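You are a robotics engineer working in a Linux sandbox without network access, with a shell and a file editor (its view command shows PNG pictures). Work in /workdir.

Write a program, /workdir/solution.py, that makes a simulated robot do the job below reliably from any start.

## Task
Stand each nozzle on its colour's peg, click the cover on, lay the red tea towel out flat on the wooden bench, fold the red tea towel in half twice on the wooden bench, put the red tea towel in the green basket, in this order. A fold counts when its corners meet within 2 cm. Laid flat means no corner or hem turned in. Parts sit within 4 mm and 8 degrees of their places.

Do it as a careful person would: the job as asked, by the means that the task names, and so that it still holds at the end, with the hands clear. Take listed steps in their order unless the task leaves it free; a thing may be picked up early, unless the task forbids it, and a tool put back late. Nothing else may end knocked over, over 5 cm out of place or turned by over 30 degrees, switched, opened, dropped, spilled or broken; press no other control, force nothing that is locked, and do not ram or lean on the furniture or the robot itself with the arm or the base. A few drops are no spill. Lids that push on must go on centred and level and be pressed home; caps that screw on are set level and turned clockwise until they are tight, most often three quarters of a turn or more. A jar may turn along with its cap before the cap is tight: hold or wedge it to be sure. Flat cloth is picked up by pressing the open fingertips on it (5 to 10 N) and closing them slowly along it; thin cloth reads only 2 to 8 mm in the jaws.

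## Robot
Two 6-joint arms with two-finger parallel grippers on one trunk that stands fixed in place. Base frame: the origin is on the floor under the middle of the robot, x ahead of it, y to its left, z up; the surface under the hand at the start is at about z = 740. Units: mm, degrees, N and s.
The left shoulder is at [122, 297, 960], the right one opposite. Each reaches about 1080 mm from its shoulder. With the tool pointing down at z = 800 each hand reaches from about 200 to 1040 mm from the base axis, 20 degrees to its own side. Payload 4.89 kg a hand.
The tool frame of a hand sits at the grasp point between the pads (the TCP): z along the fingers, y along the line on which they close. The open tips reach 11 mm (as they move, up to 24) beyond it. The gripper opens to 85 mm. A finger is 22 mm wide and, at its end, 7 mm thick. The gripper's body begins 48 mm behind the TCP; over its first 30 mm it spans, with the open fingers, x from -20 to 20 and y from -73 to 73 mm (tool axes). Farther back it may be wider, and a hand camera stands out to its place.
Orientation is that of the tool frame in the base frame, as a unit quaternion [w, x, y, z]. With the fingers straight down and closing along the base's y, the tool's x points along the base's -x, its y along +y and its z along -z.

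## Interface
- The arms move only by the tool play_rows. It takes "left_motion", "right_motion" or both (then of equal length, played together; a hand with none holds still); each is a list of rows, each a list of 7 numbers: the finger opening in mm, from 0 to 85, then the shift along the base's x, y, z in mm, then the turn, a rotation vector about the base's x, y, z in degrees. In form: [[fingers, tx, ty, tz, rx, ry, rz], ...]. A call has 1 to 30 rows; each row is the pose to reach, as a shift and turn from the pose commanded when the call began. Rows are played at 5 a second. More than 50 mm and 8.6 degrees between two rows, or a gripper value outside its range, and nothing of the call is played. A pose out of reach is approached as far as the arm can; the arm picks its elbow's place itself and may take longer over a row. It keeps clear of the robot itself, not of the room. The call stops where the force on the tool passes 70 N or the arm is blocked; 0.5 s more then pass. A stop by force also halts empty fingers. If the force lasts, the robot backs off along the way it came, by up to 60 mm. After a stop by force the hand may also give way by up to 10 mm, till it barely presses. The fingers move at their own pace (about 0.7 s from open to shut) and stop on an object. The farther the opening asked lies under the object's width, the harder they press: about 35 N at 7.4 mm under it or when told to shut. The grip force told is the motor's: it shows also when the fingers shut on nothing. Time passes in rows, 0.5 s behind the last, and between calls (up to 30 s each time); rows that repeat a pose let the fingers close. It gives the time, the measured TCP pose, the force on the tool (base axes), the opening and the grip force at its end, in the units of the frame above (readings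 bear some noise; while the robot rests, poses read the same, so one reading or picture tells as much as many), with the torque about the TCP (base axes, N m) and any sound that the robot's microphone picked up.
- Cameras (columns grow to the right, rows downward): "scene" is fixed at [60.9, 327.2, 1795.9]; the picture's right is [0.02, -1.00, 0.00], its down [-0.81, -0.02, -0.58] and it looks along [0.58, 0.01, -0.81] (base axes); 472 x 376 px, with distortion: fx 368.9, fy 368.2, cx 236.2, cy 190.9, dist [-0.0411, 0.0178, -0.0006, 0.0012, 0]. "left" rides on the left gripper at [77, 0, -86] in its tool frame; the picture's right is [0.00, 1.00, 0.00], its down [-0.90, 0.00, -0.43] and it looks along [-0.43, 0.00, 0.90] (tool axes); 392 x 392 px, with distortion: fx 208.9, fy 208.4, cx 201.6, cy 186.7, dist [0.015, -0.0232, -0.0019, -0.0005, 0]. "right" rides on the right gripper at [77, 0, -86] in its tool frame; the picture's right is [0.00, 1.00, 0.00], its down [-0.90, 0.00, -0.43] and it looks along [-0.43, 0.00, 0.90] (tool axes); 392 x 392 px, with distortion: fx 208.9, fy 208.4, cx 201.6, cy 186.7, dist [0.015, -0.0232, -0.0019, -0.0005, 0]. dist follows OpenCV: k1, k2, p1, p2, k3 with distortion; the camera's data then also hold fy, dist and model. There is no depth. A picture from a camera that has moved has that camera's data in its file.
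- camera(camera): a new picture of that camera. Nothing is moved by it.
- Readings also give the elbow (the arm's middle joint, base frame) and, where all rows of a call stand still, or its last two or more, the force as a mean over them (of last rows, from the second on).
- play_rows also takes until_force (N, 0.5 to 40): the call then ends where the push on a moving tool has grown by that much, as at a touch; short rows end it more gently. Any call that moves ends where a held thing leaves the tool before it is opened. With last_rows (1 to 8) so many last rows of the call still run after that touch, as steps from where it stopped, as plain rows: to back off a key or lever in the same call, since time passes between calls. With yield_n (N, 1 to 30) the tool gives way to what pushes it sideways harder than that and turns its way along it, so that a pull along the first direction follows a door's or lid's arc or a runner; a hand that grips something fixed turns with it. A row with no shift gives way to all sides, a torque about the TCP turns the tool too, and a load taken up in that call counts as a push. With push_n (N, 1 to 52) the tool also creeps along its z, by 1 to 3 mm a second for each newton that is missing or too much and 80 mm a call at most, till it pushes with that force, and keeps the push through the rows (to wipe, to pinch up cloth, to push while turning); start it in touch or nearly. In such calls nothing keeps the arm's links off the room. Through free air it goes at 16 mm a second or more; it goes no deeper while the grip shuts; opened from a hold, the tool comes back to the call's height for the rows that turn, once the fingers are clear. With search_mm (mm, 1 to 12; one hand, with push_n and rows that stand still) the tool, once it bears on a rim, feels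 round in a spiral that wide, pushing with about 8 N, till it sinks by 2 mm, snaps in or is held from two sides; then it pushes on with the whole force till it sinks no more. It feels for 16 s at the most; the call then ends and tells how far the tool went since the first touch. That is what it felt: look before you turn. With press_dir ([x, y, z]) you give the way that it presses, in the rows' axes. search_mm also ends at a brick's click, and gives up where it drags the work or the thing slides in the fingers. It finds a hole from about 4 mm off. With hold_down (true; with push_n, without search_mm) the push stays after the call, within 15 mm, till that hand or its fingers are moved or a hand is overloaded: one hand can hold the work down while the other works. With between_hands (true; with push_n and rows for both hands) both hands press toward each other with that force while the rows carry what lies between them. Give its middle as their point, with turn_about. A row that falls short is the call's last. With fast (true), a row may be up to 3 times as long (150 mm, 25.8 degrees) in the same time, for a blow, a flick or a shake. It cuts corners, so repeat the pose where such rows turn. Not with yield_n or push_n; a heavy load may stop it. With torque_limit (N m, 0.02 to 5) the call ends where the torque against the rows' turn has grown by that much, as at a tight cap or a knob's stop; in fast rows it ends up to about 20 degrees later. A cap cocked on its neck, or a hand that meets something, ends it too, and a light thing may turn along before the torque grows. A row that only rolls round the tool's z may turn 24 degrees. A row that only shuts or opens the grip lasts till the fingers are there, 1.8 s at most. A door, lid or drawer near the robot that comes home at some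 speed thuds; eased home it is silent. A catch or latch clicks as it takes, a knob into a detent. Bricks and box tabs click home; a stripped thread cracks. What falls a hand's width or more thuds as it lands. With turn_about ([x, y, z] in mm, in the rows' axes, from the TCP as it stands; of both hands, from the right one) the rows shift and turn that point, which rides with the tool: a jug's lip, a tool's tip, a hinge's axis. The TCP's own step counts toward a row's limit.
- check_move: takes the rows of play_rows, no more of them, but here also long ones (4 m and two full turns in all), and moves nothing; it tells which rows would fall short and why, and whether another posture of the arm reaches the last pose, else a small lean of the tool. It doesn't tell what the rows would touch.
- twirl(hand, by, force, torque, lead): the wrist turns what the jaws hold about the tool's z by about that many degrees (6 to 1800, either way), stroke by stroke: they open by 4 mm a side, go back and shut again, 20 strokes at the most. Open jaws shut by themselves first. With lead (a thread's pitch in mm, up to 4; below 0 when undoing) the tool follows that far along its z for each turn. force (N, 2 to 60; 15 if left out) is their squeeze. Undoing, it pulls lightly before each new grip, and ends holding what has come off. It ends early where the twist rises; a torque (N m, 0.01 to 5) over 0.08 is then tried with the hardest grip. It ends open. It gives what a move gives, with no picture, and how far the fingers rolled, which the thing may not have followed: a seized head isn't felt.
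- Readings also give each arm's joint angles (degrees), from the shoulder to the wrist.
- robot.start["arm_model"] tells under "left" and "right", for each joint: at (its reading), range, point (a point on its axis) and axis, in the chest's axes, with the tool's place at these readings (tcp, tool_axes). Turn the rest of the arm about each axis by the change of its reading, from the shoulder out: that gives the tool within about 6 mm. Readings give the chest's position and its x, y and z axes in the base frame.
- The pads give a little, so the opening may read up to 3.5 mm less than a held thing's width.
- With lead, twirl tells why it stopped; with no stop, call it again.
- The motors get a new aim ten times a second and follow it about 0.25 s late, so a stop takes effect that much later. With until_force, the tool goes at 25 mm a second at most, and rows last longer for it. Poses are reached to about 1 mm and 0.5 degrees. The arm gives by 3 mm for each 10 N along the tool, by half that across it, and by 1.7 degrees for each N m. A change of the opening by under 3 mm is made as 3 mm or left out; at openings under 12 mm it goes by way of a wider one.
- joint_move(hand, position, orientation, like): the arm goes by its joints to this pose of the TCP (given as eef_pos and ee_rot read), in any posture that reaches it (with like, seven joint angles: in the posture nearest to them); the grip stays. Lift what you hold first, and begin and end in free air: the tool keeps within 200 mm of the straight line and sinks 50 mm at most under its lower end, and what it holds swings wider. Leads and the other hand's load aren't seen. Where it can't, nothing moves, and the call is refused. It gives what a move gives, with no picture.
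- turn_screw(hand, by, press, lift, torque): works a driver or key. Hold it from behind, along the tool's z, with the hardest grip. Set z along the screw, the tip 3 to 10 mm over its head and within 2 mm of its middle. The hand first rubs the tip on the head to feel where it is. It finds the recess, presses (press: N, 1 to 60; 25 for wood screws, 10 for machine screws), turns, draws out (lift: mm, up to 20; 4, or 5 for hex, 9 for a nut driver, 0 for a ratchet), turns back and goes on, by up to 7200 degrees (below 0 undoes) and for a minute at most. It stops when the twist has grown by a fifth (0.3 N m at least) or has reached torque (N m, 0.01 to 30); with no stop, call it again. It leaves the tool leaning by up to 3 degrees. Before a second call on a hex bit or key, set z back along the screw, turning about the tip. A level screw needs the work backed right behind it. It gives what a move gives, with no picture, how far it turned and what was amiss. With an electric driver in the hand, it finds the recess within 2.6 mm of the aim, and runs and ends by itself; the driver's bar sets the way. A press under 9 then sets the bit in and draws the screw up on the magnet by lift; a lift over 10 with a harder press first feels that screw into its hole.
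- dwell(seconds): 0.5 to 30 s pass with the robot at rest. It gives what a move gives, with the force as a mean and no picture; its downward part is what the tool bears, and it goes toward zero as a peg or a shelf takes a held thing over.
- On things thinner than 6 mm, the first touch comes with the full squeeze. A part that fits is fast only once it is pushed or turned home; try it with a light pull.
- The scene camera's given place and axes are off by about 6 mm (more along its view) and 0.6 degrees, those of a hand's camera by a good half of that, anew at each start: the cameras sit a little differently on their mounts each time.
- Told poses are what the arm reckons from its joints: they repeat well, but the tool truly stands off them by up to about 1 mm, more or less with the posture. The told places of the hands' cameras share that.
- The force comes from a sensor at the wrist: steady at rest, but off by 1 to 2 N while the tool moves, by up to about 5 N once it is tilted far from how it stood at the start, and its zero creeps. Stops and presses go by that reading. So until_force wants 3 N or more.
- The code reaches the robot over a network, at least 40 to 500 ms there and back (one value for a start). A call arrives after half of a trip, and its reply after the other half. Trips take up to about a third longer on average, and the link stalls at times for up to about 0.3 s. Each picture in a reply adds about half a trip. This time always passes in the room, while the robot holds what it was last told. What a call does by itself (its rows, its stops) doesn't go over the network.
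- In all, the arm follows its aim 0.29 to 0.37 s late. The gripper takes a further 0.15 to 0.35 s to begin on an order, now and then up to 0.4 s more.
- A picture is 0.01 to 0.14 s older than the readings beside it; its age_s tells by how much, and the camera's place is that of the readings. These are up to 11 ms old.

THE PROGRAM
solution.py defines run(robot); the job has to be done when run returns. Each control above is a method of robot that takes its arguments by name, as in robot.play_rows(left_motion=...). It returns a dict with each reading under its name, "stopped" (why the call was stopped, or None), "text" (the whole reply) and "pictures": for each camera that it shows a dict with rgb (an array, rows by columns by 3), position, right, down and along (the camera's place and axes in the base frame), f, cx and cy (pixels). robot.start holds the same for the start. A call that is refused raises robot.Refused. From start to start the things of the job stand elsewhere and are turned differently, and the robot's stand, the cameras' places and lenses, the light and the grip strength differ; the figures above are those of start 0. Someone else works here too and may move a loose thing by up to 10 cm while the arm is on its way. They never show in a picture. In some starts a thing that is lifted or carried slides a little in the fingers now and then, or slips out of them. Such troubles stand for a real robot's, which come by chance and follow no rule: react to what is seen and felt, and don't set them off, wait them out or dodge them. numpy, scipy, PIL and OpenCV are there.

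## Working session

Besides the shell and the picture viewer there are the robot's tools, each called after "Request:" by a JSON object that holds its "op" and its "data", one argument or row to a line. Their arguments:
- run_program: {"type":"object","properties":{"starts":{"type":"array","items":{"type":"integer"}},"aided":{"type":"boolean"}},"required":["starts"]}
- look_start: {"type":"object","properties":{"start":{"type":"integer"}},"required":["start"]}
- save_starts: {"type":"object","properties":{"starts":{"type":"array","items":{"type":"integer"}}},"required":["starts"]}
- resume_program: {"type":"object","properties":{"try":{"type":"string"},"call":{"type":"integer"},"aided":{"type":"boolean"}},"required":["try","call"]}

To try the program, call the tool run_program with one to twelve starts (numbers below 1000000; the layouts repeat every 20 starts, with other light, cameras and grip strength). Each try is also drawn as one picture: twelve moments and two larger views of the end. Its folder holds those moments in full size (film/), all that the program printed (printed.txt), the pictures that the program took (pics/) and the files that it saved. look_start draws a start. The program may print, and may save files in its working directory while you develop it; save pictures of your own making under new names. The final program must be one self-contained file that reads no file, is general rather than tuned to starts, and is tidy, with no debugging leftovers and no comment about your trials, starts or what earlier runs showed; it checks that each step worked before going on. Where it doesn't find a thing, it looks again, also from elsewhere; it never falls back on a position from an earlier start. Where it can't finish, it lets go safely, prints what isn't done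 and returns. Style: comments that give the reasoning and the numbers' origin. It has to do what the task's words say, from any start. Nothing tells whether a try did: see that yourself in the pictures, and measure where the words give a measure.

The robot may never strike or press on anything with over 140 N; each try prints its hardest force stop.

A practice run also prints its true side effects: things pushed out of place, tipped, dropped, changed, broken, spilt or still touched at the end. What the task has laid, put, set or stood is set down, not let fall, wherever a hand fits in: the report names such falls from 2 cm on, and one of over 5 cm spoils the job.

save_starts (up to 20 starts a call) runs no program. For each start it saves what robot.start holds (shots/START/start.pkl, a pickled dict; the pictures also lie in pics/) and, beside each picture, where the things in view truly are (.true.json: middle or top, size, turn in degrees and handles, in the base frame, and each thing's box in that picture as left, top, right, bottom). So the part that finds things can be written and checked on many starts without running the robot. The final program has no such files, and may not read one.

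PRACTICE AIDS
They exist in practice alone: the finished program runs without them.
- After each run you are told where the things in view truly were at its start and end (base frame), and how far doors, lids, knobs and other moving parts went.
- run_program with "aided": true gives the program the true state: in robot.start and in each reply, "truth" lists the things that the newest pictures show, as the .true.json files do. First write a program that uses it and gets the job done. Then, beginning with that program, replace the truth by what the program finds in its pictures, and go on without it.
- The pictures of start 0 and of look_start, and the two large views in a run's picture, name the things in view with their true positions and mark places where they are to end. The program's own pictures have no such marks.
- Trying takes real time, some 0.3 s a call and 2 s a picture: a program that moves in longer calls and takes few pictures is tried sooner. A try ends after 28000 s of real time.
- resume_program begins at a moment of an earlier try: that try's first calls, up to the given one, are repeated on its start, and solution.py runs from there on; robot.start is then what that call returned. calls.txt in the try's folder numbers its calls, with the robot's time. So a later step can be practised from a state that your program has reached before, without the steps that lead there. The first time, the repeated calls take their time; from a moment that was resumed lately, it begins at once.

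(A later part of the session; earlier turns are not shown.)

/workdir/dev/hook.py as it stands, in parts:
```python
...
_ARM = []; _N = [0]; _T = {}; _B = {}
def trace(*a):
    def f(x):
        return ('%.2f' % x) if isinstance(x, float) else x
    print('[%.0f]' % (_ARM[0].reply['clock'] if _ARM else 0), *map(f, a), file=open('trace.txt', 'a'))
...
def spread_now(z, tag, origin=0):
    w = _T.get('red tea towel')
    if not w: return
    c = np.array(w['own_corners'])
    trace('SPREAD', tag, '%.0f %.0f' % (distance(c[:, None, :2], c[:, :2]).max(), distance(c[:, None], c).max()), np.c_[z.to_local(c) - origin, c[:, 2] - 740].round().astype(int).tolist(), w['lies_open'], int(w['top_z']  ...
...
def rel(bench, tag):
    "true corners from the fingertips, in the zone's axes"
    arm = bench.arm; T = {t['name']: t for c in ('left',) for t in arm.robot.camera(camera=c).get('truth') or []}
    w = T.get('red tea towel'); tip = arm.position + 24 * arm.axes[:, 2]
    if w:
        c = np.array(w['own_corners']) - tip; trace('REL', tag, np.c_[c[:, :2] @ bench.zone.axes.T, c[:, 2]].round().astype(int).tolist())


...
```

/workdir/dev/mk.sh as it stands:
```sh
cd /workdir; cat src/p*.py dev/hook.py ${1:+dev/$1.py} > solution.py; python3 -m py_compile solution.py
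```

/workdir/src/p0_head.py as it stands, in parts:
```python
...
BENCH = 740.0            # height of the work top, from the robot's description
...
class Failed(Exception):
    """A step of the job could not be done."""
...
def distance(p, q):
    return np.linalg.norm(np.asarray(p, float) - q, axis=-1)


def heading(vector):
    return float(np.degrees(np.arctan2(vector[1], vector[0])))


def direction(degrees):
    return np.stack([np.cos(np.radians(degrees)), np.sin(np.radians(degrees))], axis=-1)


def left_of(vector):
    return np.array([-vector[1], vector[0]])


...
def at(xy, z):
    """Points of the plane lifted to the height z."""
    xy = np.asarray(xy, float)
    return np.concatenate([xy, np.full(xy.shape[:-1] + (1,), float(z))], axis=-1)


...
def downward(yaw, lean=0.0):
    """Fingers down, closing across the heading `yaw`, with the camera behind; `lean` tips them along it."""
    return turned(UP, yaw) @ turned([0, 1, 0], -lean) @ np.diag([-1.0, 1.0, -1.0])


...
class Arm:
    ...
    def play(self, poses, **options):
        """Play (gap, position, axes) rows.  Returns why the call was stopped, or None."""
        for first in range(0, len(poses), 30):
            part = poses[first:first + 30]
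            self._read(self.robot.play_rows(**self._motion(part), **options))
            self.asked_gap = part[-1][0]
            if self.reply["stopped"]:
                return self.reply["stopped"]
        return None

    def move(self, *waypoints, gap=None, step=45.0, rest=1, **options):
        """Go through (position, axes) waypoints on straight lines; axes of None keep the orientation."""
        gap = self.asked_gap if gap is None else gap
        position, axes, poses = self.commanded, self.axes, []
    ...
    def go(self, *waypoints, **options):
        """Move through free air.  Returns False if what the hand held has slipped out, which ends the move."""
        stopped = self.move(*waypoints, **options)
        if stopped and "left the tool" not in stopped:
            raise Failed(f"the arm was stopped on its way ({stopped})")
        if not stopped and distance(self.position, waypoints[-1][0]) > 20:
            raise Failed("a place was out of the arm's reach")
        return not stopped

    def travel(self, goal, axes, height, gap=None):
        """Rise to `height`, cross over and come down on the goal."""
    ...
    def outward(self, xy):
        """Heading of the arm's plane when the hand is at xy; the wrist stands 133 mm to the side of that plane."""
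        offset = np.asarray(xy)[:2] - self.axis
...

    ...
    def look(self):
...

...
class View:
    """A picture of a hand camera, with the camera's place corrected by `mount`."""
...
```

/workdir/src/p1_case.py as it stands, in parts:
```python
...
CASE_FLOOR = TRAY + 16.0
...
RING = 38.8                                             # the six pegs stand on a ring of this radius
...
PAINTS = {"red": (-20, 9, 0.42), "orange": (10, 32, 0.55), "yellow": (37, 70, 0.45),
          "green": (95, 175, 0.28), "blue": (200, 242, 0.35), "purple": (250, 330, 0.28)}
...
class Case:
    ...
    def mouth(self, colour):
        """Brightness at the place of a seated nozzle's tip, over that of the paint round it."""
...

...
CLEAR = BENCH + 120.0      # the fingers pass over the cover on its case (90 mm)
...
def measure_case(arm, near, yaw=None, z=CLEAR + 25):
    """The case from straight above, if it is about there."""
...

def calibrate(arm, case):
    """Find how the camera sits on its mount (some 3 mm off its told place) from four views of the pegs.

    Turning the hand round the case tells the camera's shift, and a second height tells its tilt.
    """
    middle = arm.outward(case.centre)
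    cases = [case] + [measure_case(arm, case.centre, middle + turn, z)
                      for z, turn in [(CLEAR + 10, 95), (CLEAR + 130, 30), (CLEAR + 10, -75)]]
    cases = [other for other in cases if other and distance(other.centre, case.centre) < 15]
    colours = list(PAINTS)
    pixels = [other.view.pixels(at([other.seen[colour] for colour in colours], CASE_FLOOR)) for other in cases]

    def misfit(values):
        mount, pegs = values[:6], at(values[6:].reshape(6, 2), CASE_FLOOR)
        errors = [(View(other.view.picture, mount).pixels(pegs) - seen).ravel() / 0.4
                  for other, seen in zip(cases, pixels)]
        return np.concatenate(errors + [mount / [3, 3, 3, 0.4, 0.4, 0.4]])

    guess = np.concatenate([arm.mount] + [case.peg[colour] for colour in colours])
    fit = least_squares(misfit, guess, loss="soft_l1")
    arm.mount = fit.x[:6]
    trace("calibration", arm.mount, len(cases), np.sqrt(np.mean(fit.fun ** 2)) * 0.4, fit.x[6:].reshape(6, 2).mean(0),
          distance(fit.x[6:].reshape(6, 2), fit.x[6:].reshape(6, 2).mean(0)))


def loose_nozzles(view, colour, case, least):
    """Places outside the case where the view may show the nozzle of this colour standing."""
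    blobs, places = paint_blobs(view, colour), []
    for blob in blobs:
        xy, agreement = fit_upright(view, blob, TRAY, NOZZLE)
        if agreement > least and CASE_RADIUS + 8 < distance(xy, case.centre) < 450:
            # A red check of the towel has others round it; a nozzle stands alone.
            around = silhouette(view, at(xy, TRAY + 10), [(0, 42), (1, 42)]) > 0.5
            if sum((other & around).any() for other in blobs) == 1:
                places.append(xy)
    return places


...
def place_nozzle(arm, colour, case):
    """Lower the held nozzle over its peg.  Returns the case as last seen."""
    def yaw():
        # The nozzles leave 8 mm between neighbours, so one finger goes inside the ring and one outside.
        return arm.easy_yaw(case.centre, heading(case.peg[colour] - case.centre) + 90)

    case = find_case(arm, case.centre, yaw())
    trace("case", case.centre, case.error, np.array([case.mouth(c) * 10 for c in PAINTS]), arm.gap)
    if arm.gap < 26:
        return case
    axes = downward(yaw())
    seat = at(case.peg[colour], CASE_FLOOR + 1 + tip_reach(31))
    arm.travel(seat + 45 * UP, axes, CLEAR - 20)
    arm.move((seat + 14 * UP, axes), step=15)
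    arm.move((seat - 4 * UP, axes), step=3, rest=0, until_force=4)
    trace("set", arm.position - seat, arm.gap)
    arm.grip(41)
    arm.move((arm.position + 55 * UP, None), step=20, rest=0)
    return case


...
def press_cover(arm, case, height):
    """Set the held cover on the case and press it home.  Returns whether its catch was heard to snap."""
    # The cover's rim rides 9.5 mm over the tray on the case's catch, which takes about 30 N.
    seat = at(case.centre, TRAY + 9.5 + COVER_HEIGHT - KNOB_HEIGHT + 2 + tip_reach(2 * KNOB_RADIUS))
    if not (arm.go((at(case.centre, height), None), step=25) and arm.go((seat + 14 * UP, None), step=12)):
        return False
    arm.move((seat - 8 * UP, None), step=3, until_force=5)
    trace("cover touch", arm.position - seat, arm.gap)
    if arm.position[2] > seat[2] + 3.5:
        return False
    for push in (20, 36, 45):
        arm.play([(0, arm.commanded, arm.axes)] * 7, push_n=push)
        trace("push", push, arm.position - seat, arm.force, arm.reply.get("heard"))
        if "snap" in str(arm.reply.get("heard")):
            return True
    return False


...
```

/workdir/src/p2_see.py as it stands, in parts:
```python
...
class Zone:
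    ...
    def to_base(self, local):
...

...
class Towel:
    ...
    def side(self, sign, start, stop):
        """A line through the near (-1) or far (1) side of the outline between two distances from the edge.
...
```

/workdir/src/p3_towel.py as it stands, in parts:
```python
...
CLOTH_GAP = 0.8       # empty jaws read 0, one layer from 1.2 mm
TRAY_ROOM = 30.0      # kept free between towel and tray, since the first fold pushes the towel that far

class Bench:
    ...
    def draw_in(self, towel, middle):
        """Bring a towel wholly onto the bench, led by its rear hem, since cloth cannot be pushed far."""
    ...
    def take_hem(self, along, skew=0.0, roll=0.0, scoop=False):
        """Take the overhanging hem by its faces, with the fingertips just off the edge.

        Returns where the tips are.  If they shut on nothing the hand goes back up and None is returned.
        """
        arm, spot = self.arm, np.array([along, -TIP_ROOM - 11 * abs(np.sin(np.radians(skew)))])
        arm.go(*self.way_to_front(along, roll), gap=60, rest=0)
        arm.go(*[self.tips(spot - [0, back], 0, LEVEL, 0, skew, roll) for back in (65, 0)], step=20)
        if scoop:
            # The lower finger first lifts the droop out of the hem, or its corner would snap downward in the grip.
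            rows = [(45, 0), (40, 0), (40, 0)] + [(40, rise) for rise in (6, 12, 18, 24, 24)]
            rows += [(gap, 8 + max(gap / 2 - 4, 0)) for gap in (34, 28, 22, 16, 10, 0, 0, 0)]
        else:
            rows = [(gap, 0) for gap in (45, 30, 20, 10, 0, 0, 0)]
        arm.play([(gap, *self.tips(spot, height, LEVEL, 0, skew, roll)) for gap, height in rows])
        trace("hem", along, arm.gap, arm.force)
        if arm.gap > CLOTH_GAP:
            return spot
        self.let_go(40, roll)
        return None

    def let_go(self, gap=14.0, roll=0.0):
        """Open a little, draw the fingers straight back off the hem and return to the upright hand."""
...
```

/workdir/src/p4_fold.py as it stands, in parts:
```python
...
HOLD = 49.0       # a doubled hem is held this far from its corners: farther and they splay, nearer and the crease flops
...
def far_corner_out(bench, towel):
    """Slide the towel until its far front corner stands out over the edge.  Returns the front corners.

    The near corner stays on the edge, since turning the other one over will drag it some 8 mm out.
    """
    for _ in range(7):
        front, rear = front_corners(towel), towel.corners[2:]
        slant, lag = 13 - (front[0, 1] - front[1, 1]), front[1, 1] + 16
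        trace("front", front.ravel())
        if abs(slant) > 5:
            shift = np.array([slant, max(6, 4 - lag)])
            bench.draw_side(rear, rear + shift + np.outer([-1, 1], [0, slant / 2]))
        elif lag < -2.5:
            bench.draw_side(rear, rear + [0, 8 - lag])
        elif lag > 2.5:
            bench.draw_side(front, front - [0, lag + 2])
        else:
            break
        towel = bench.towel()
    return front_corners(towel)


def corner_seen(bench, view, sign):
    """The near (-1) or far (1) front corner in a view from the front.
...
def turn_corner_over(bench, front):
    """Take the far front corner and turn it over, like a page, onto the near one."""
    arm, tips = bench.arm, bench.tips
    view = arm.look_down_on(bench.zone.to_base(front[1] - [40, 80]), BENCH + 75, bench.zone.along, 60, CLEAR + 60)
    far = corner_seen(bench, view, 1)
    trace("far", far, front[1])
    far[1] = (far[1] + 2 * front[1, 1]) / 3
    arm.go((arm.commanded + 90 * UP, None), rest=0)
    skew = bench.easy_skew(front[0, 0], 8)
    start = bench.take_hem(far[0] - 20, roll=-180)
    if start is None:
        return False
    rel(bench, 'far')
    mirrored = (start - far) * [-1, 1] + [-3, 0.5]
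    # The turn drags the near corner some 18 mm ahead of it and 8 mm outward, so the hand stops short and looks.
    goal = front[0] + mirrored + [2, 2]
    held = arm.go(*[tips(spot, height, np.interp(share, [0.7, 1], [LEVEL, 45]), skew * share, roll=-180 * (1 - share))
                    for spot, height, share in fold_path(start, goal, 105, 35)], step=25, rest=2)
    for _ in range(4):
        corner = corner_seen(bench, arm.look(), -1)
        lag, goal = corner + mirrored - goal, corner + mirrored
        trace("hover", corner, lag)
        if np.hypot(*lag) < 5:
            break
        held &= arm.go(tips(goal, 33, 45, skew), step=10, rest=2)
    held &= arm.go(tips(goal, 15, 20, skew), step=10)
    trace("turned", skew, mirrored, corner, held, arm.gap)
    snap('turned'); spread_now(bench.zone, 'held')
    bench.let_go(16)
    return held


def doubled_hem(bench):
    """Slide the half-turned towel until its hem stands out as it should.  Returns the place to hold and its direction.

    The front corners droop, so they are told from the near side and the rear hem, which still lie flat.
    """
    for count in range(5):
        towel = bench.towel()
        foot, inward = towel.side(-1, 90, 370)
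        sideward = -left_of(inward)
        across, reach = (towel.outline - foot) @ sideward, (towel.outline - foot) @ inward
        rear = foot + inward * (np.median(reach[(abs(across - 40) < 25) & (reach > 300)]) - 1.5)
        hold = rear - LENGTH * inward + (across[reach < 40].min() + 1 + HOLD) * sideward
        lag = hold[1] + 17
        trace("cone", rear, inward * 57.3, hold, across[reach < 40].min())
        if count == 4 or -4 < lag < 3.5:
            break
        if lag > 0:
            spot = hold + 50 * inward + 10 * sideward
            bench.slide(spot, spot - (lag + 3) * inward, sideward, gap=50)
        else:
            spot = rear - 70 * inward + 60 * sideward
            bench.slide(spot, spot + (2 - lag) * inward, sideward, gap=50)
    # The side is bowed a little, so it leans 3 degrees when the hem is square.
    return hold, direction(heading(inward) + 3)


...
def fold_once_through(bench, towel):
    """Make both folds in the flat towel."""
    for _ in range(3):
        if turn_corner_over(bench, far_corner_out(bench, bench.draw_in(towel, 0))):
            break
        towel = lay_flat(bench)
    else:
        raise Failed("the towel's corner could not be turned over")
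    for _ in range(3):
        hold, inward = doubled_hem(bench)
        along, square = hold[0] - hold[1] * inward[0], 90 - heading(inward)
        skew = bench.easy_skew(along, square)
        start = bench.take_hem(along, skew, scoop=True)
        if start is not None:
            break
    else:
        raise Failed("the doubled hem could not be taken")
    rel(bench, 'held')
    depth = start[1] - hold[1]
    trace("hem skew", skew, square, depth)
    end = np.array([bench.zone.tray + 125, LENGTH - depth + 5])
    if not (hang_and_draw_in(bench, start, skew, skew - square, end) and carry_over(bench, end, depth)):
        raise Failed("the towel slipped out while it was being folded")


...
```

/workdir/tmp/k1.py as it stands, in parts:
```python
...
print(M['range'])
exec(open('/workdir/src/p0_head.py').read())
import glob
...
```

```bash
cd /workdir; mkdir -p old/v090; cp src/*.py old/v090/; python3 - <<'E'
import re
p='/workdir/src/p1_case.py'; s=open(p).read()
a=s.index('def calibrate'); b=s.index('def loose_nozzles')
s=s[:a]+'''def calibrate(arm, case):
    """Find how the camera sits on its mount (some 3 mm off its told place) from four views of the pegs.

    Turning the hand round the case tells the camera's shift, a second height its tilt, and the ring's size its distance.
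    """
    middle = arm.outward(case.centre)
    cases = [case] + [measure_case(arm, case.centre, middle + turn, z)
                      for z, turn in [(CLEAR + 10, 95), (CLEAR + 130, 30), (CLEAR + 10, -75)]]
    cases = [other for other in cases if other and distance(other.centre, case.centre) < 15]
    pixels = [other.view.pixels(at([other.seen[colour] for colour in PAINTS], CASE_FLOOR)) for other in cases]
    angles = np.array([heading(case.peg[colour] - case.centre) for colour in PAINTS])

    def misfit(values):
        mount, pegs = values[:6], at(values[6:8] + RING * direction(angles + values[8]), CASE_FLOOR)
        # Pixels are good to 0.4, and the mount to 3 mm and 0.4 degrees.
        errors = [(View(other.view.picture, mount).pixels(pegs) - seen).ravel() / 0.4
                  for other, seen in zip(cases, pixels)]
        return np.concatenate(errors + [mount / [3, 3, 3, 0.4, 0.4, 0.4]])

    fit = least_squares(misfit, [*arm.mount, *case.centre, 0], loss="soft_l1")
    arm.mount = fit.x[:6]
    trace("calibration", arm.mount, len(cases), np.sqrt(np.mean(fit.fun ** 2)) * 0.4)


'''+s[b:]
open(p,'w').write(s)

p='/workdir/src/p4_fold.py'; s=open(p).read()
s=s.replace('''    bench.let_go(16)
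    return held


def doubled_hem''','''    bench.let_go(16)
    return corner if held else None


def corners_apart(bench, corner):
    """How much farther inward the upper front corner lies than the lower one.

    The upper one curls some 20 mm higher, so each is the outermost in a slanting view along the edge from one side.
    """
    arm, zone, tips = bench.arm, bench.zone, []
    for back, turn, lean, height in [(-20, 0, 0, 85), (45, 180, 25, 85)]:
        arm.travel(at(zone.to_base(corner + [back, 0]), BENCH + height), downward(zone.along + turn, lean), CLEAR + 20, 85)
        tips.append(corner_seen(bench, arm.look(), -1))
    trace("apart", *tips); spread_now(zone, 'apart')
    return tips[1][1] - tips[0][1]


def doubled_hem''')
s=s.replace('''    if start is None:
        return False
    rel(bench, 'far')''','''    if start is None:
        return None
    rel(bench, 'far')''')
s=s.replace('''        if turn_corner_over(bench, far_corner_out(bench, bench.draw_in(towel, 0))):
            break
''','''        corner = turn_corner_over(bench, far_corner_out(bench, bench.draw_in(towel, 0)))
        if corner is not None:
            break
''')
s=s.replace('''        hold, inward = doubled_hem(bench)
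''','''        hold, inward = doubled_hem(bench)
        corners_apart(bench, hold + HOLD * left_of(inward))
''')
s=s.replace('''        lag = hold[1] + 17
''','''        lag = hold[1] + 20
''').replace("-4 < lag < 3.5","-7 < lag < 5")
s=s.replace("slant, lag = 13 - (front[0, 1] - front[1, 1]), front[1, 1] + 16","slant, lag = 12 - (front[0, 1] - front[1, 1]), front[1, 1] + 17")
open(p,'w').write(s)

p='/workdir/src/p3_towel.py'; s=open(p).read()
s=s.replace('''        if arm.gap > CLOTH_GAP:
            return spot
''','''        if arm.gap > (DOUBLE_GAP if scoop else CLOTH_GAP):
            return spot
''')
s=s.replace('''TRAY_ROOM =''','''DOUBLE_GAP = 2.0      # a hem reads about 1.6 mm, and two on each other 2.4
TRAY_ROOM =''',1)
open(p,'w').write(s)
E
grep -h " hem " runs/090*/trace.txt runs/076*/trace.txt | grep -v skew | awk '{printf "%s ",$4}'; sh dev/mk.sh t5
```

```text
1.70 2.40 4.10 2.10 2.30 4.40 1.60 2.30 4.40 1.60 2.90 2.60 0.00 1.60 2.50 4.30 2.10 1.60 1.50 2.40 7.70 1.60 2.30 4.30 1.80 2.40 1.60 2.40 1.60 2.30 1.60 2.40 1.90 2.40 1.50 2.40 1.60 2.40 1.50 2.40 
```

Request:
{"op": "run_program", "data": {
  "starts": [23],
  "aided": true
}}

```text
start 23: the program ran to its end; ended at 615 s after 310 calls; force stops 0; side effects: none; picture: runs/091_start23/film.png
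truly, at the start (base frame, mm): red piping nozzle middle [477.0, 197.0, 766.0], turned -135.0 degrees; orange piping nozzle middle [368.0, 222.0, 766.0], turned -135.0 degrees; yellow piping nozzle middle [544.0, 130.0, 766.0], turned -135.0 degrees; green piping nozzle middle [410.0, 264.0, 766.0], turned -135.0 degrees; blue piping nozzle middle [502.0, 88.0, 766.0], turned -135.0 degrees; purple piping nozzle middle [435.0, 155.0, 766.0], turned -135.0 degrees; case cover middle [504.0, 334.0, 784.0], turned -135.0 degrees; red tea towel middle [741.0, 460.0, 759.0], its own corners [[838.0, 461.0, 741.0], [822.0, 387.0, 741.0], [622.0, 502.0, 741.0], [749.0, 606.0, 741.0]], 26% lying open; wooden bench top [890.0, 327.0, 740.0], turned -135.0 degrees; towel basket top [1032.0, 706.0, 744.0], turned -139.0 degrees; nozzle tray middle [511.0, 231.0, 746.0], turned -135.0 degrees; nozzle leaflet middle [855.0, -64.0, 873.0], turned -138.0 degrees; nozzle case middle [614.0, 224.0, 765.0], turned -135.0 degrees
truly, at the end (base frame, mm): red piping nozzle middle [589.0, 197.0, 782.0], turned 112.0 degrees; orange piping nozzle middle [627.0, 187.0, 782.0], turned -143.0 degrees; yellow piping nozzle middle [654.0, 213.0, 782.0], turned -93.0 degrees; green piping nozzle middle [646.0, 251.0, 782.0], turned 149.0 degrees; blue piping nozzle middle [608.0, 262.0, 782.0], turned -98.0 degrees; purple piping nozzle middle [580.0, 236.0, 782.0], turned -39.0 degrees; case cover middle [617.0, 224.0, 793.0], turned -105.0 degrees; red tea towel middle [697.0, 441.0, 746.0], its own corners [[904.0, 512.0, 741.0], [828.0, 236.0, 741.0], [478.0, 492.0, 739.0], [481.0, 491.0, 760.0]], 61% lying open; wooden bench top [890.0, 327.0, 740.0], turned -135.0 degrees; towel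 basket top [1032.0, 706.0, 744.0], turned -139.0 degrees; nozzle tray middle [511.0, 231.0, 746.0], turned -135.0 degrees; nozzle case middle [617.0, 224.0, 765.0], turned -136.0 degrees
Stopped: row 1 steps farther than a row can; nothing moved
Not done: fold it twice; put it in the basket
```

```bash
cd /workdir; tail -12 runs/091_start23/trace.txt | cut -c1-260; tail -5 runs/091_start23/calls.txt; grep -c . runs/091_start23/trace.txt;  grep -E "case|cover|push" runs/091_start23/trace.txt | cut -c1-140 | tail -22
```

```text
[585] TOWEL 29 turn_corn [[144, 277], [-105, 419], [-172, -9], [-177, 1]] [1, 1, -1, 42] 0.61 43 seen 0.178 233 186 [[-173, -4], [-125, -23], [13, 108], [-103, 254]]
[585] hover [-168.  -10.] [0. 0.]
[588] turned 8 [17.  16.5] [-168.  -10.] True 1.50
[588] SPREAD held 433 433 [[143, 276, 1], [-105, 419, 1], [-172, -9, -1], [-177, -3, 21]] 0.61 32
[597] TOWEL 31 doubled_h [[143, 276], [-105, 419], [-173, -9], [-172, -6]] [1, 1, -1, 20] 0.61 33 seen 0.614 438 274 [[-173, -12], [-35, -33], [142, 285], [-105, 417]]
[597] cone [-113.9  416.1] [ 8.4 56.7] [-124.8  -18.1] 3.03
[601] TOWEL 32 corners_a [[143, 276], [-105, 419], [-173, -9], [-172, -6]] [1, 1, -1, 20] 0.61 33 seen 0.191 247 156 [[-172, -7], [-19, -23], [-53, 223], [-148, 191]]
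[609] TOWEL 33 corners_a [[143, 276], [-105, 419], [-173, -9], [-172, -6]] [1, 1, -1, 20] 0.61 33 seen 0.146 169 156 [[-195, -7], [-41, -25], [-41, 84], [-154, 154]]
[609] apart [-169.  -10.] [-192.   -9.]
[609] SPREAD apart 434 434 [[143, 276, 1], [-105, 419, 1], [-173, -9, -1], [-172, -6, 20]] 0.61 33
[613] FAILED row 1 steps farther than a row can; nothing moved
[615] TODO ['fold it twice', 'put it in the basket']
305 611.0 s check_move
306 611.2 s check_move
307 611.4 s check_move
308 613.2 s play_rows
309 615.1 s play_rows
141
[45] case [614.6 224.5] 0.25 [11.1 10.7 11.  11.  10.1  9.7] 28.50
[68] case [614.7 224.6] 0.88 [ 2.1 10.4 10.7 11.7 10.6 10.9] 28.50
[89] case [614.8 224.7] 1.07 [ 1.6  1.3 10.5 10.8  9.9 10. ] 30.00
[112] case [614.9 224.3] 1.18 [ 2.2  5.   3.6 11.5 10.   9.3] 29.70
[134] case [615.7 224. ] 1.46 [ 1.7  2.9  4.3  3.4 11.4 10.6] 28.50
[157] case [615.2 224.6] 1.29 [1.9 0.9 2.9 3.5 3.3 9.6] 28.80
[170] case [615.8 224.6] 1.35 [1.6 3.4 4.7 2.7 2.7 1. ]
[172] cover [504.6 335.5] 1.55
[188] through cover [ 0.6  1.1 99.   6.1  0.2  0.4]
[194] cover touch [0.7 0.3 4.7] 25.50
[205] cover [505.6 336.5] 1.52
[222] through cover [ 0.5  1.1 99.   6.8  0.3  0.3]
[230] cover touch [ 0.6  0.3 -0.6] 25.50
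[232] push 20 [ 0.9 -0.1 -0.9] [-1.5  0.9 19.4] None
[234] push 36 [ 1.  -0.1 -3.5] [-4.5  0.2 33.4] snap
```

```bash
cd /workdir; python3 - <<'E'
p='/workdir/src/p4_fold.py'; s=open(p).read()
s=s.replace('''    trace("apart", *tips); spread_now(zone, 'apart')
''','''    trace("apart", *tips); spread_now(zone, 'apart')
    arm.travel(at(zone.to_base(corner + [50, -40]), BENCH + 200), downward(zone.along), BENCH + 200)
''')
open(p,'w').write(s)
p='/workdir/src/p0_head.py'; s=open(p).read()
s=s.replace('''            if self.reply["stopped"]:
                return self.reply["stopped"]
        return None
''','''            if self.reply["stopped"]:
                return self.reply["stopped"]
            # A row that is out of reach ends a call without a word.
            if not options and distance(self.position, part[-1][1]) > 20:
                return "a place was out of reach"
        return None
''')
s=s.replace('''        if not stopped and distance(self.position, waypoints[-1][0]) > 20:
            raise Failed("a place was out of the arm's reach")
''','')
open(p,'w').write(s)
p='/workdir/src/p1_case.py'; s=open(p).read()
s=s.replace('''    trace("cover touch", arm.position - seat, arm.gap)''','''    trace("cover touch", arm.position - seat, arm.gap); true_now(case.centre, 'nozzle case', 'case cover')''')
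s=s.replace('''    trace("case", case.centre, case.error, np.array([case.mouth(c) * 10 for c in PAINTS]), arm.gap)''','''    trace("case", case.centre, case.error, np.array([case.mouth(c) * 10 for c in PAINTS]), arm.gap, true_off(case.centre, 'nozzle case'))''')
open(p,'w').write(s)
p='/workdir/dev/hook.py'; s=open(p).read()
s+='''
def true_off(xy, name):
    return name in _T and np.array(_T[name]['centre'][:2]) - xy
def true_now(xy, *names):
    _ARM[0].look(); trace('TRUE', *[true_off(xy, n) for n in names])
'''
open(p,'w').write(s)
E
grep -n "rest=0" src/*.py | head -30; sh dev/mk.sh t5
```

```text
src/p1_case.py:293:        arm.move((touch - 8 * UP, axes), step=3, rest=0, until_force=4)
src/p1_case.py:296:            arm.move((at(xy, arm.position[2] + 2.5), axes), rest=0)
src/p1_case.py:317:    arm.move((seat - 4 * UP, axes), step=3, rest=0, until_force=4)
src/p1_case.py:320:    arm.move((arm.position + 55 * UP, None), step=20, rest=0)
src/p1_case.py:399:                arm.go((at(case.centre, CLEAR + 30), None), rest=0)
src/p3_towel.py:90:        self.arm.go((self.arm.commanded - 60 * axes[:, 2], None), rest=0)
src/p3_towel.py:138:        arm.go((arm.commanded + 45 * UP, None), rest=0)
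src/p3_towel.py:157:        arm.go(self.touching(spot, lift, axes), rest=0)
src/p3_towel.py:161:            held = arm.go(self.touching(goal, lift, axes), self.touching(goal, 5, axes), step=25, rest=0)
src/p3_towel.py:215:        arm.go(*self.way_to_front(along, roll), gap=60, rest=0)
src/p3_towel.py:235:        arm.go((back, None), step=15, rest=0)
src/p3_towel.py:236:        arm.go(*self.way_to_front(self.zone.to_local(back)[0], roll)[::-1], rest=0)
src/p4_fold.py:80:    arm.go((arm.commanded + 90 * UP, None), rest=0)
src/p5_basket.py:82:    held = arm.go(tips(start, 14, LEVEL, 0, skew), tips(start + [0, 12], 45, LEVEL, 0, skew), step=10, rest=0)
src/p5_basket.py:101:    arm.go((back, None), (back + 120 * UP, None), step=15, rest=0)
src/p6_run.py:13:        arm.move((at(arm.position[:2], BENCH + 15), None), step=5, rest=0, until_force=4)
```

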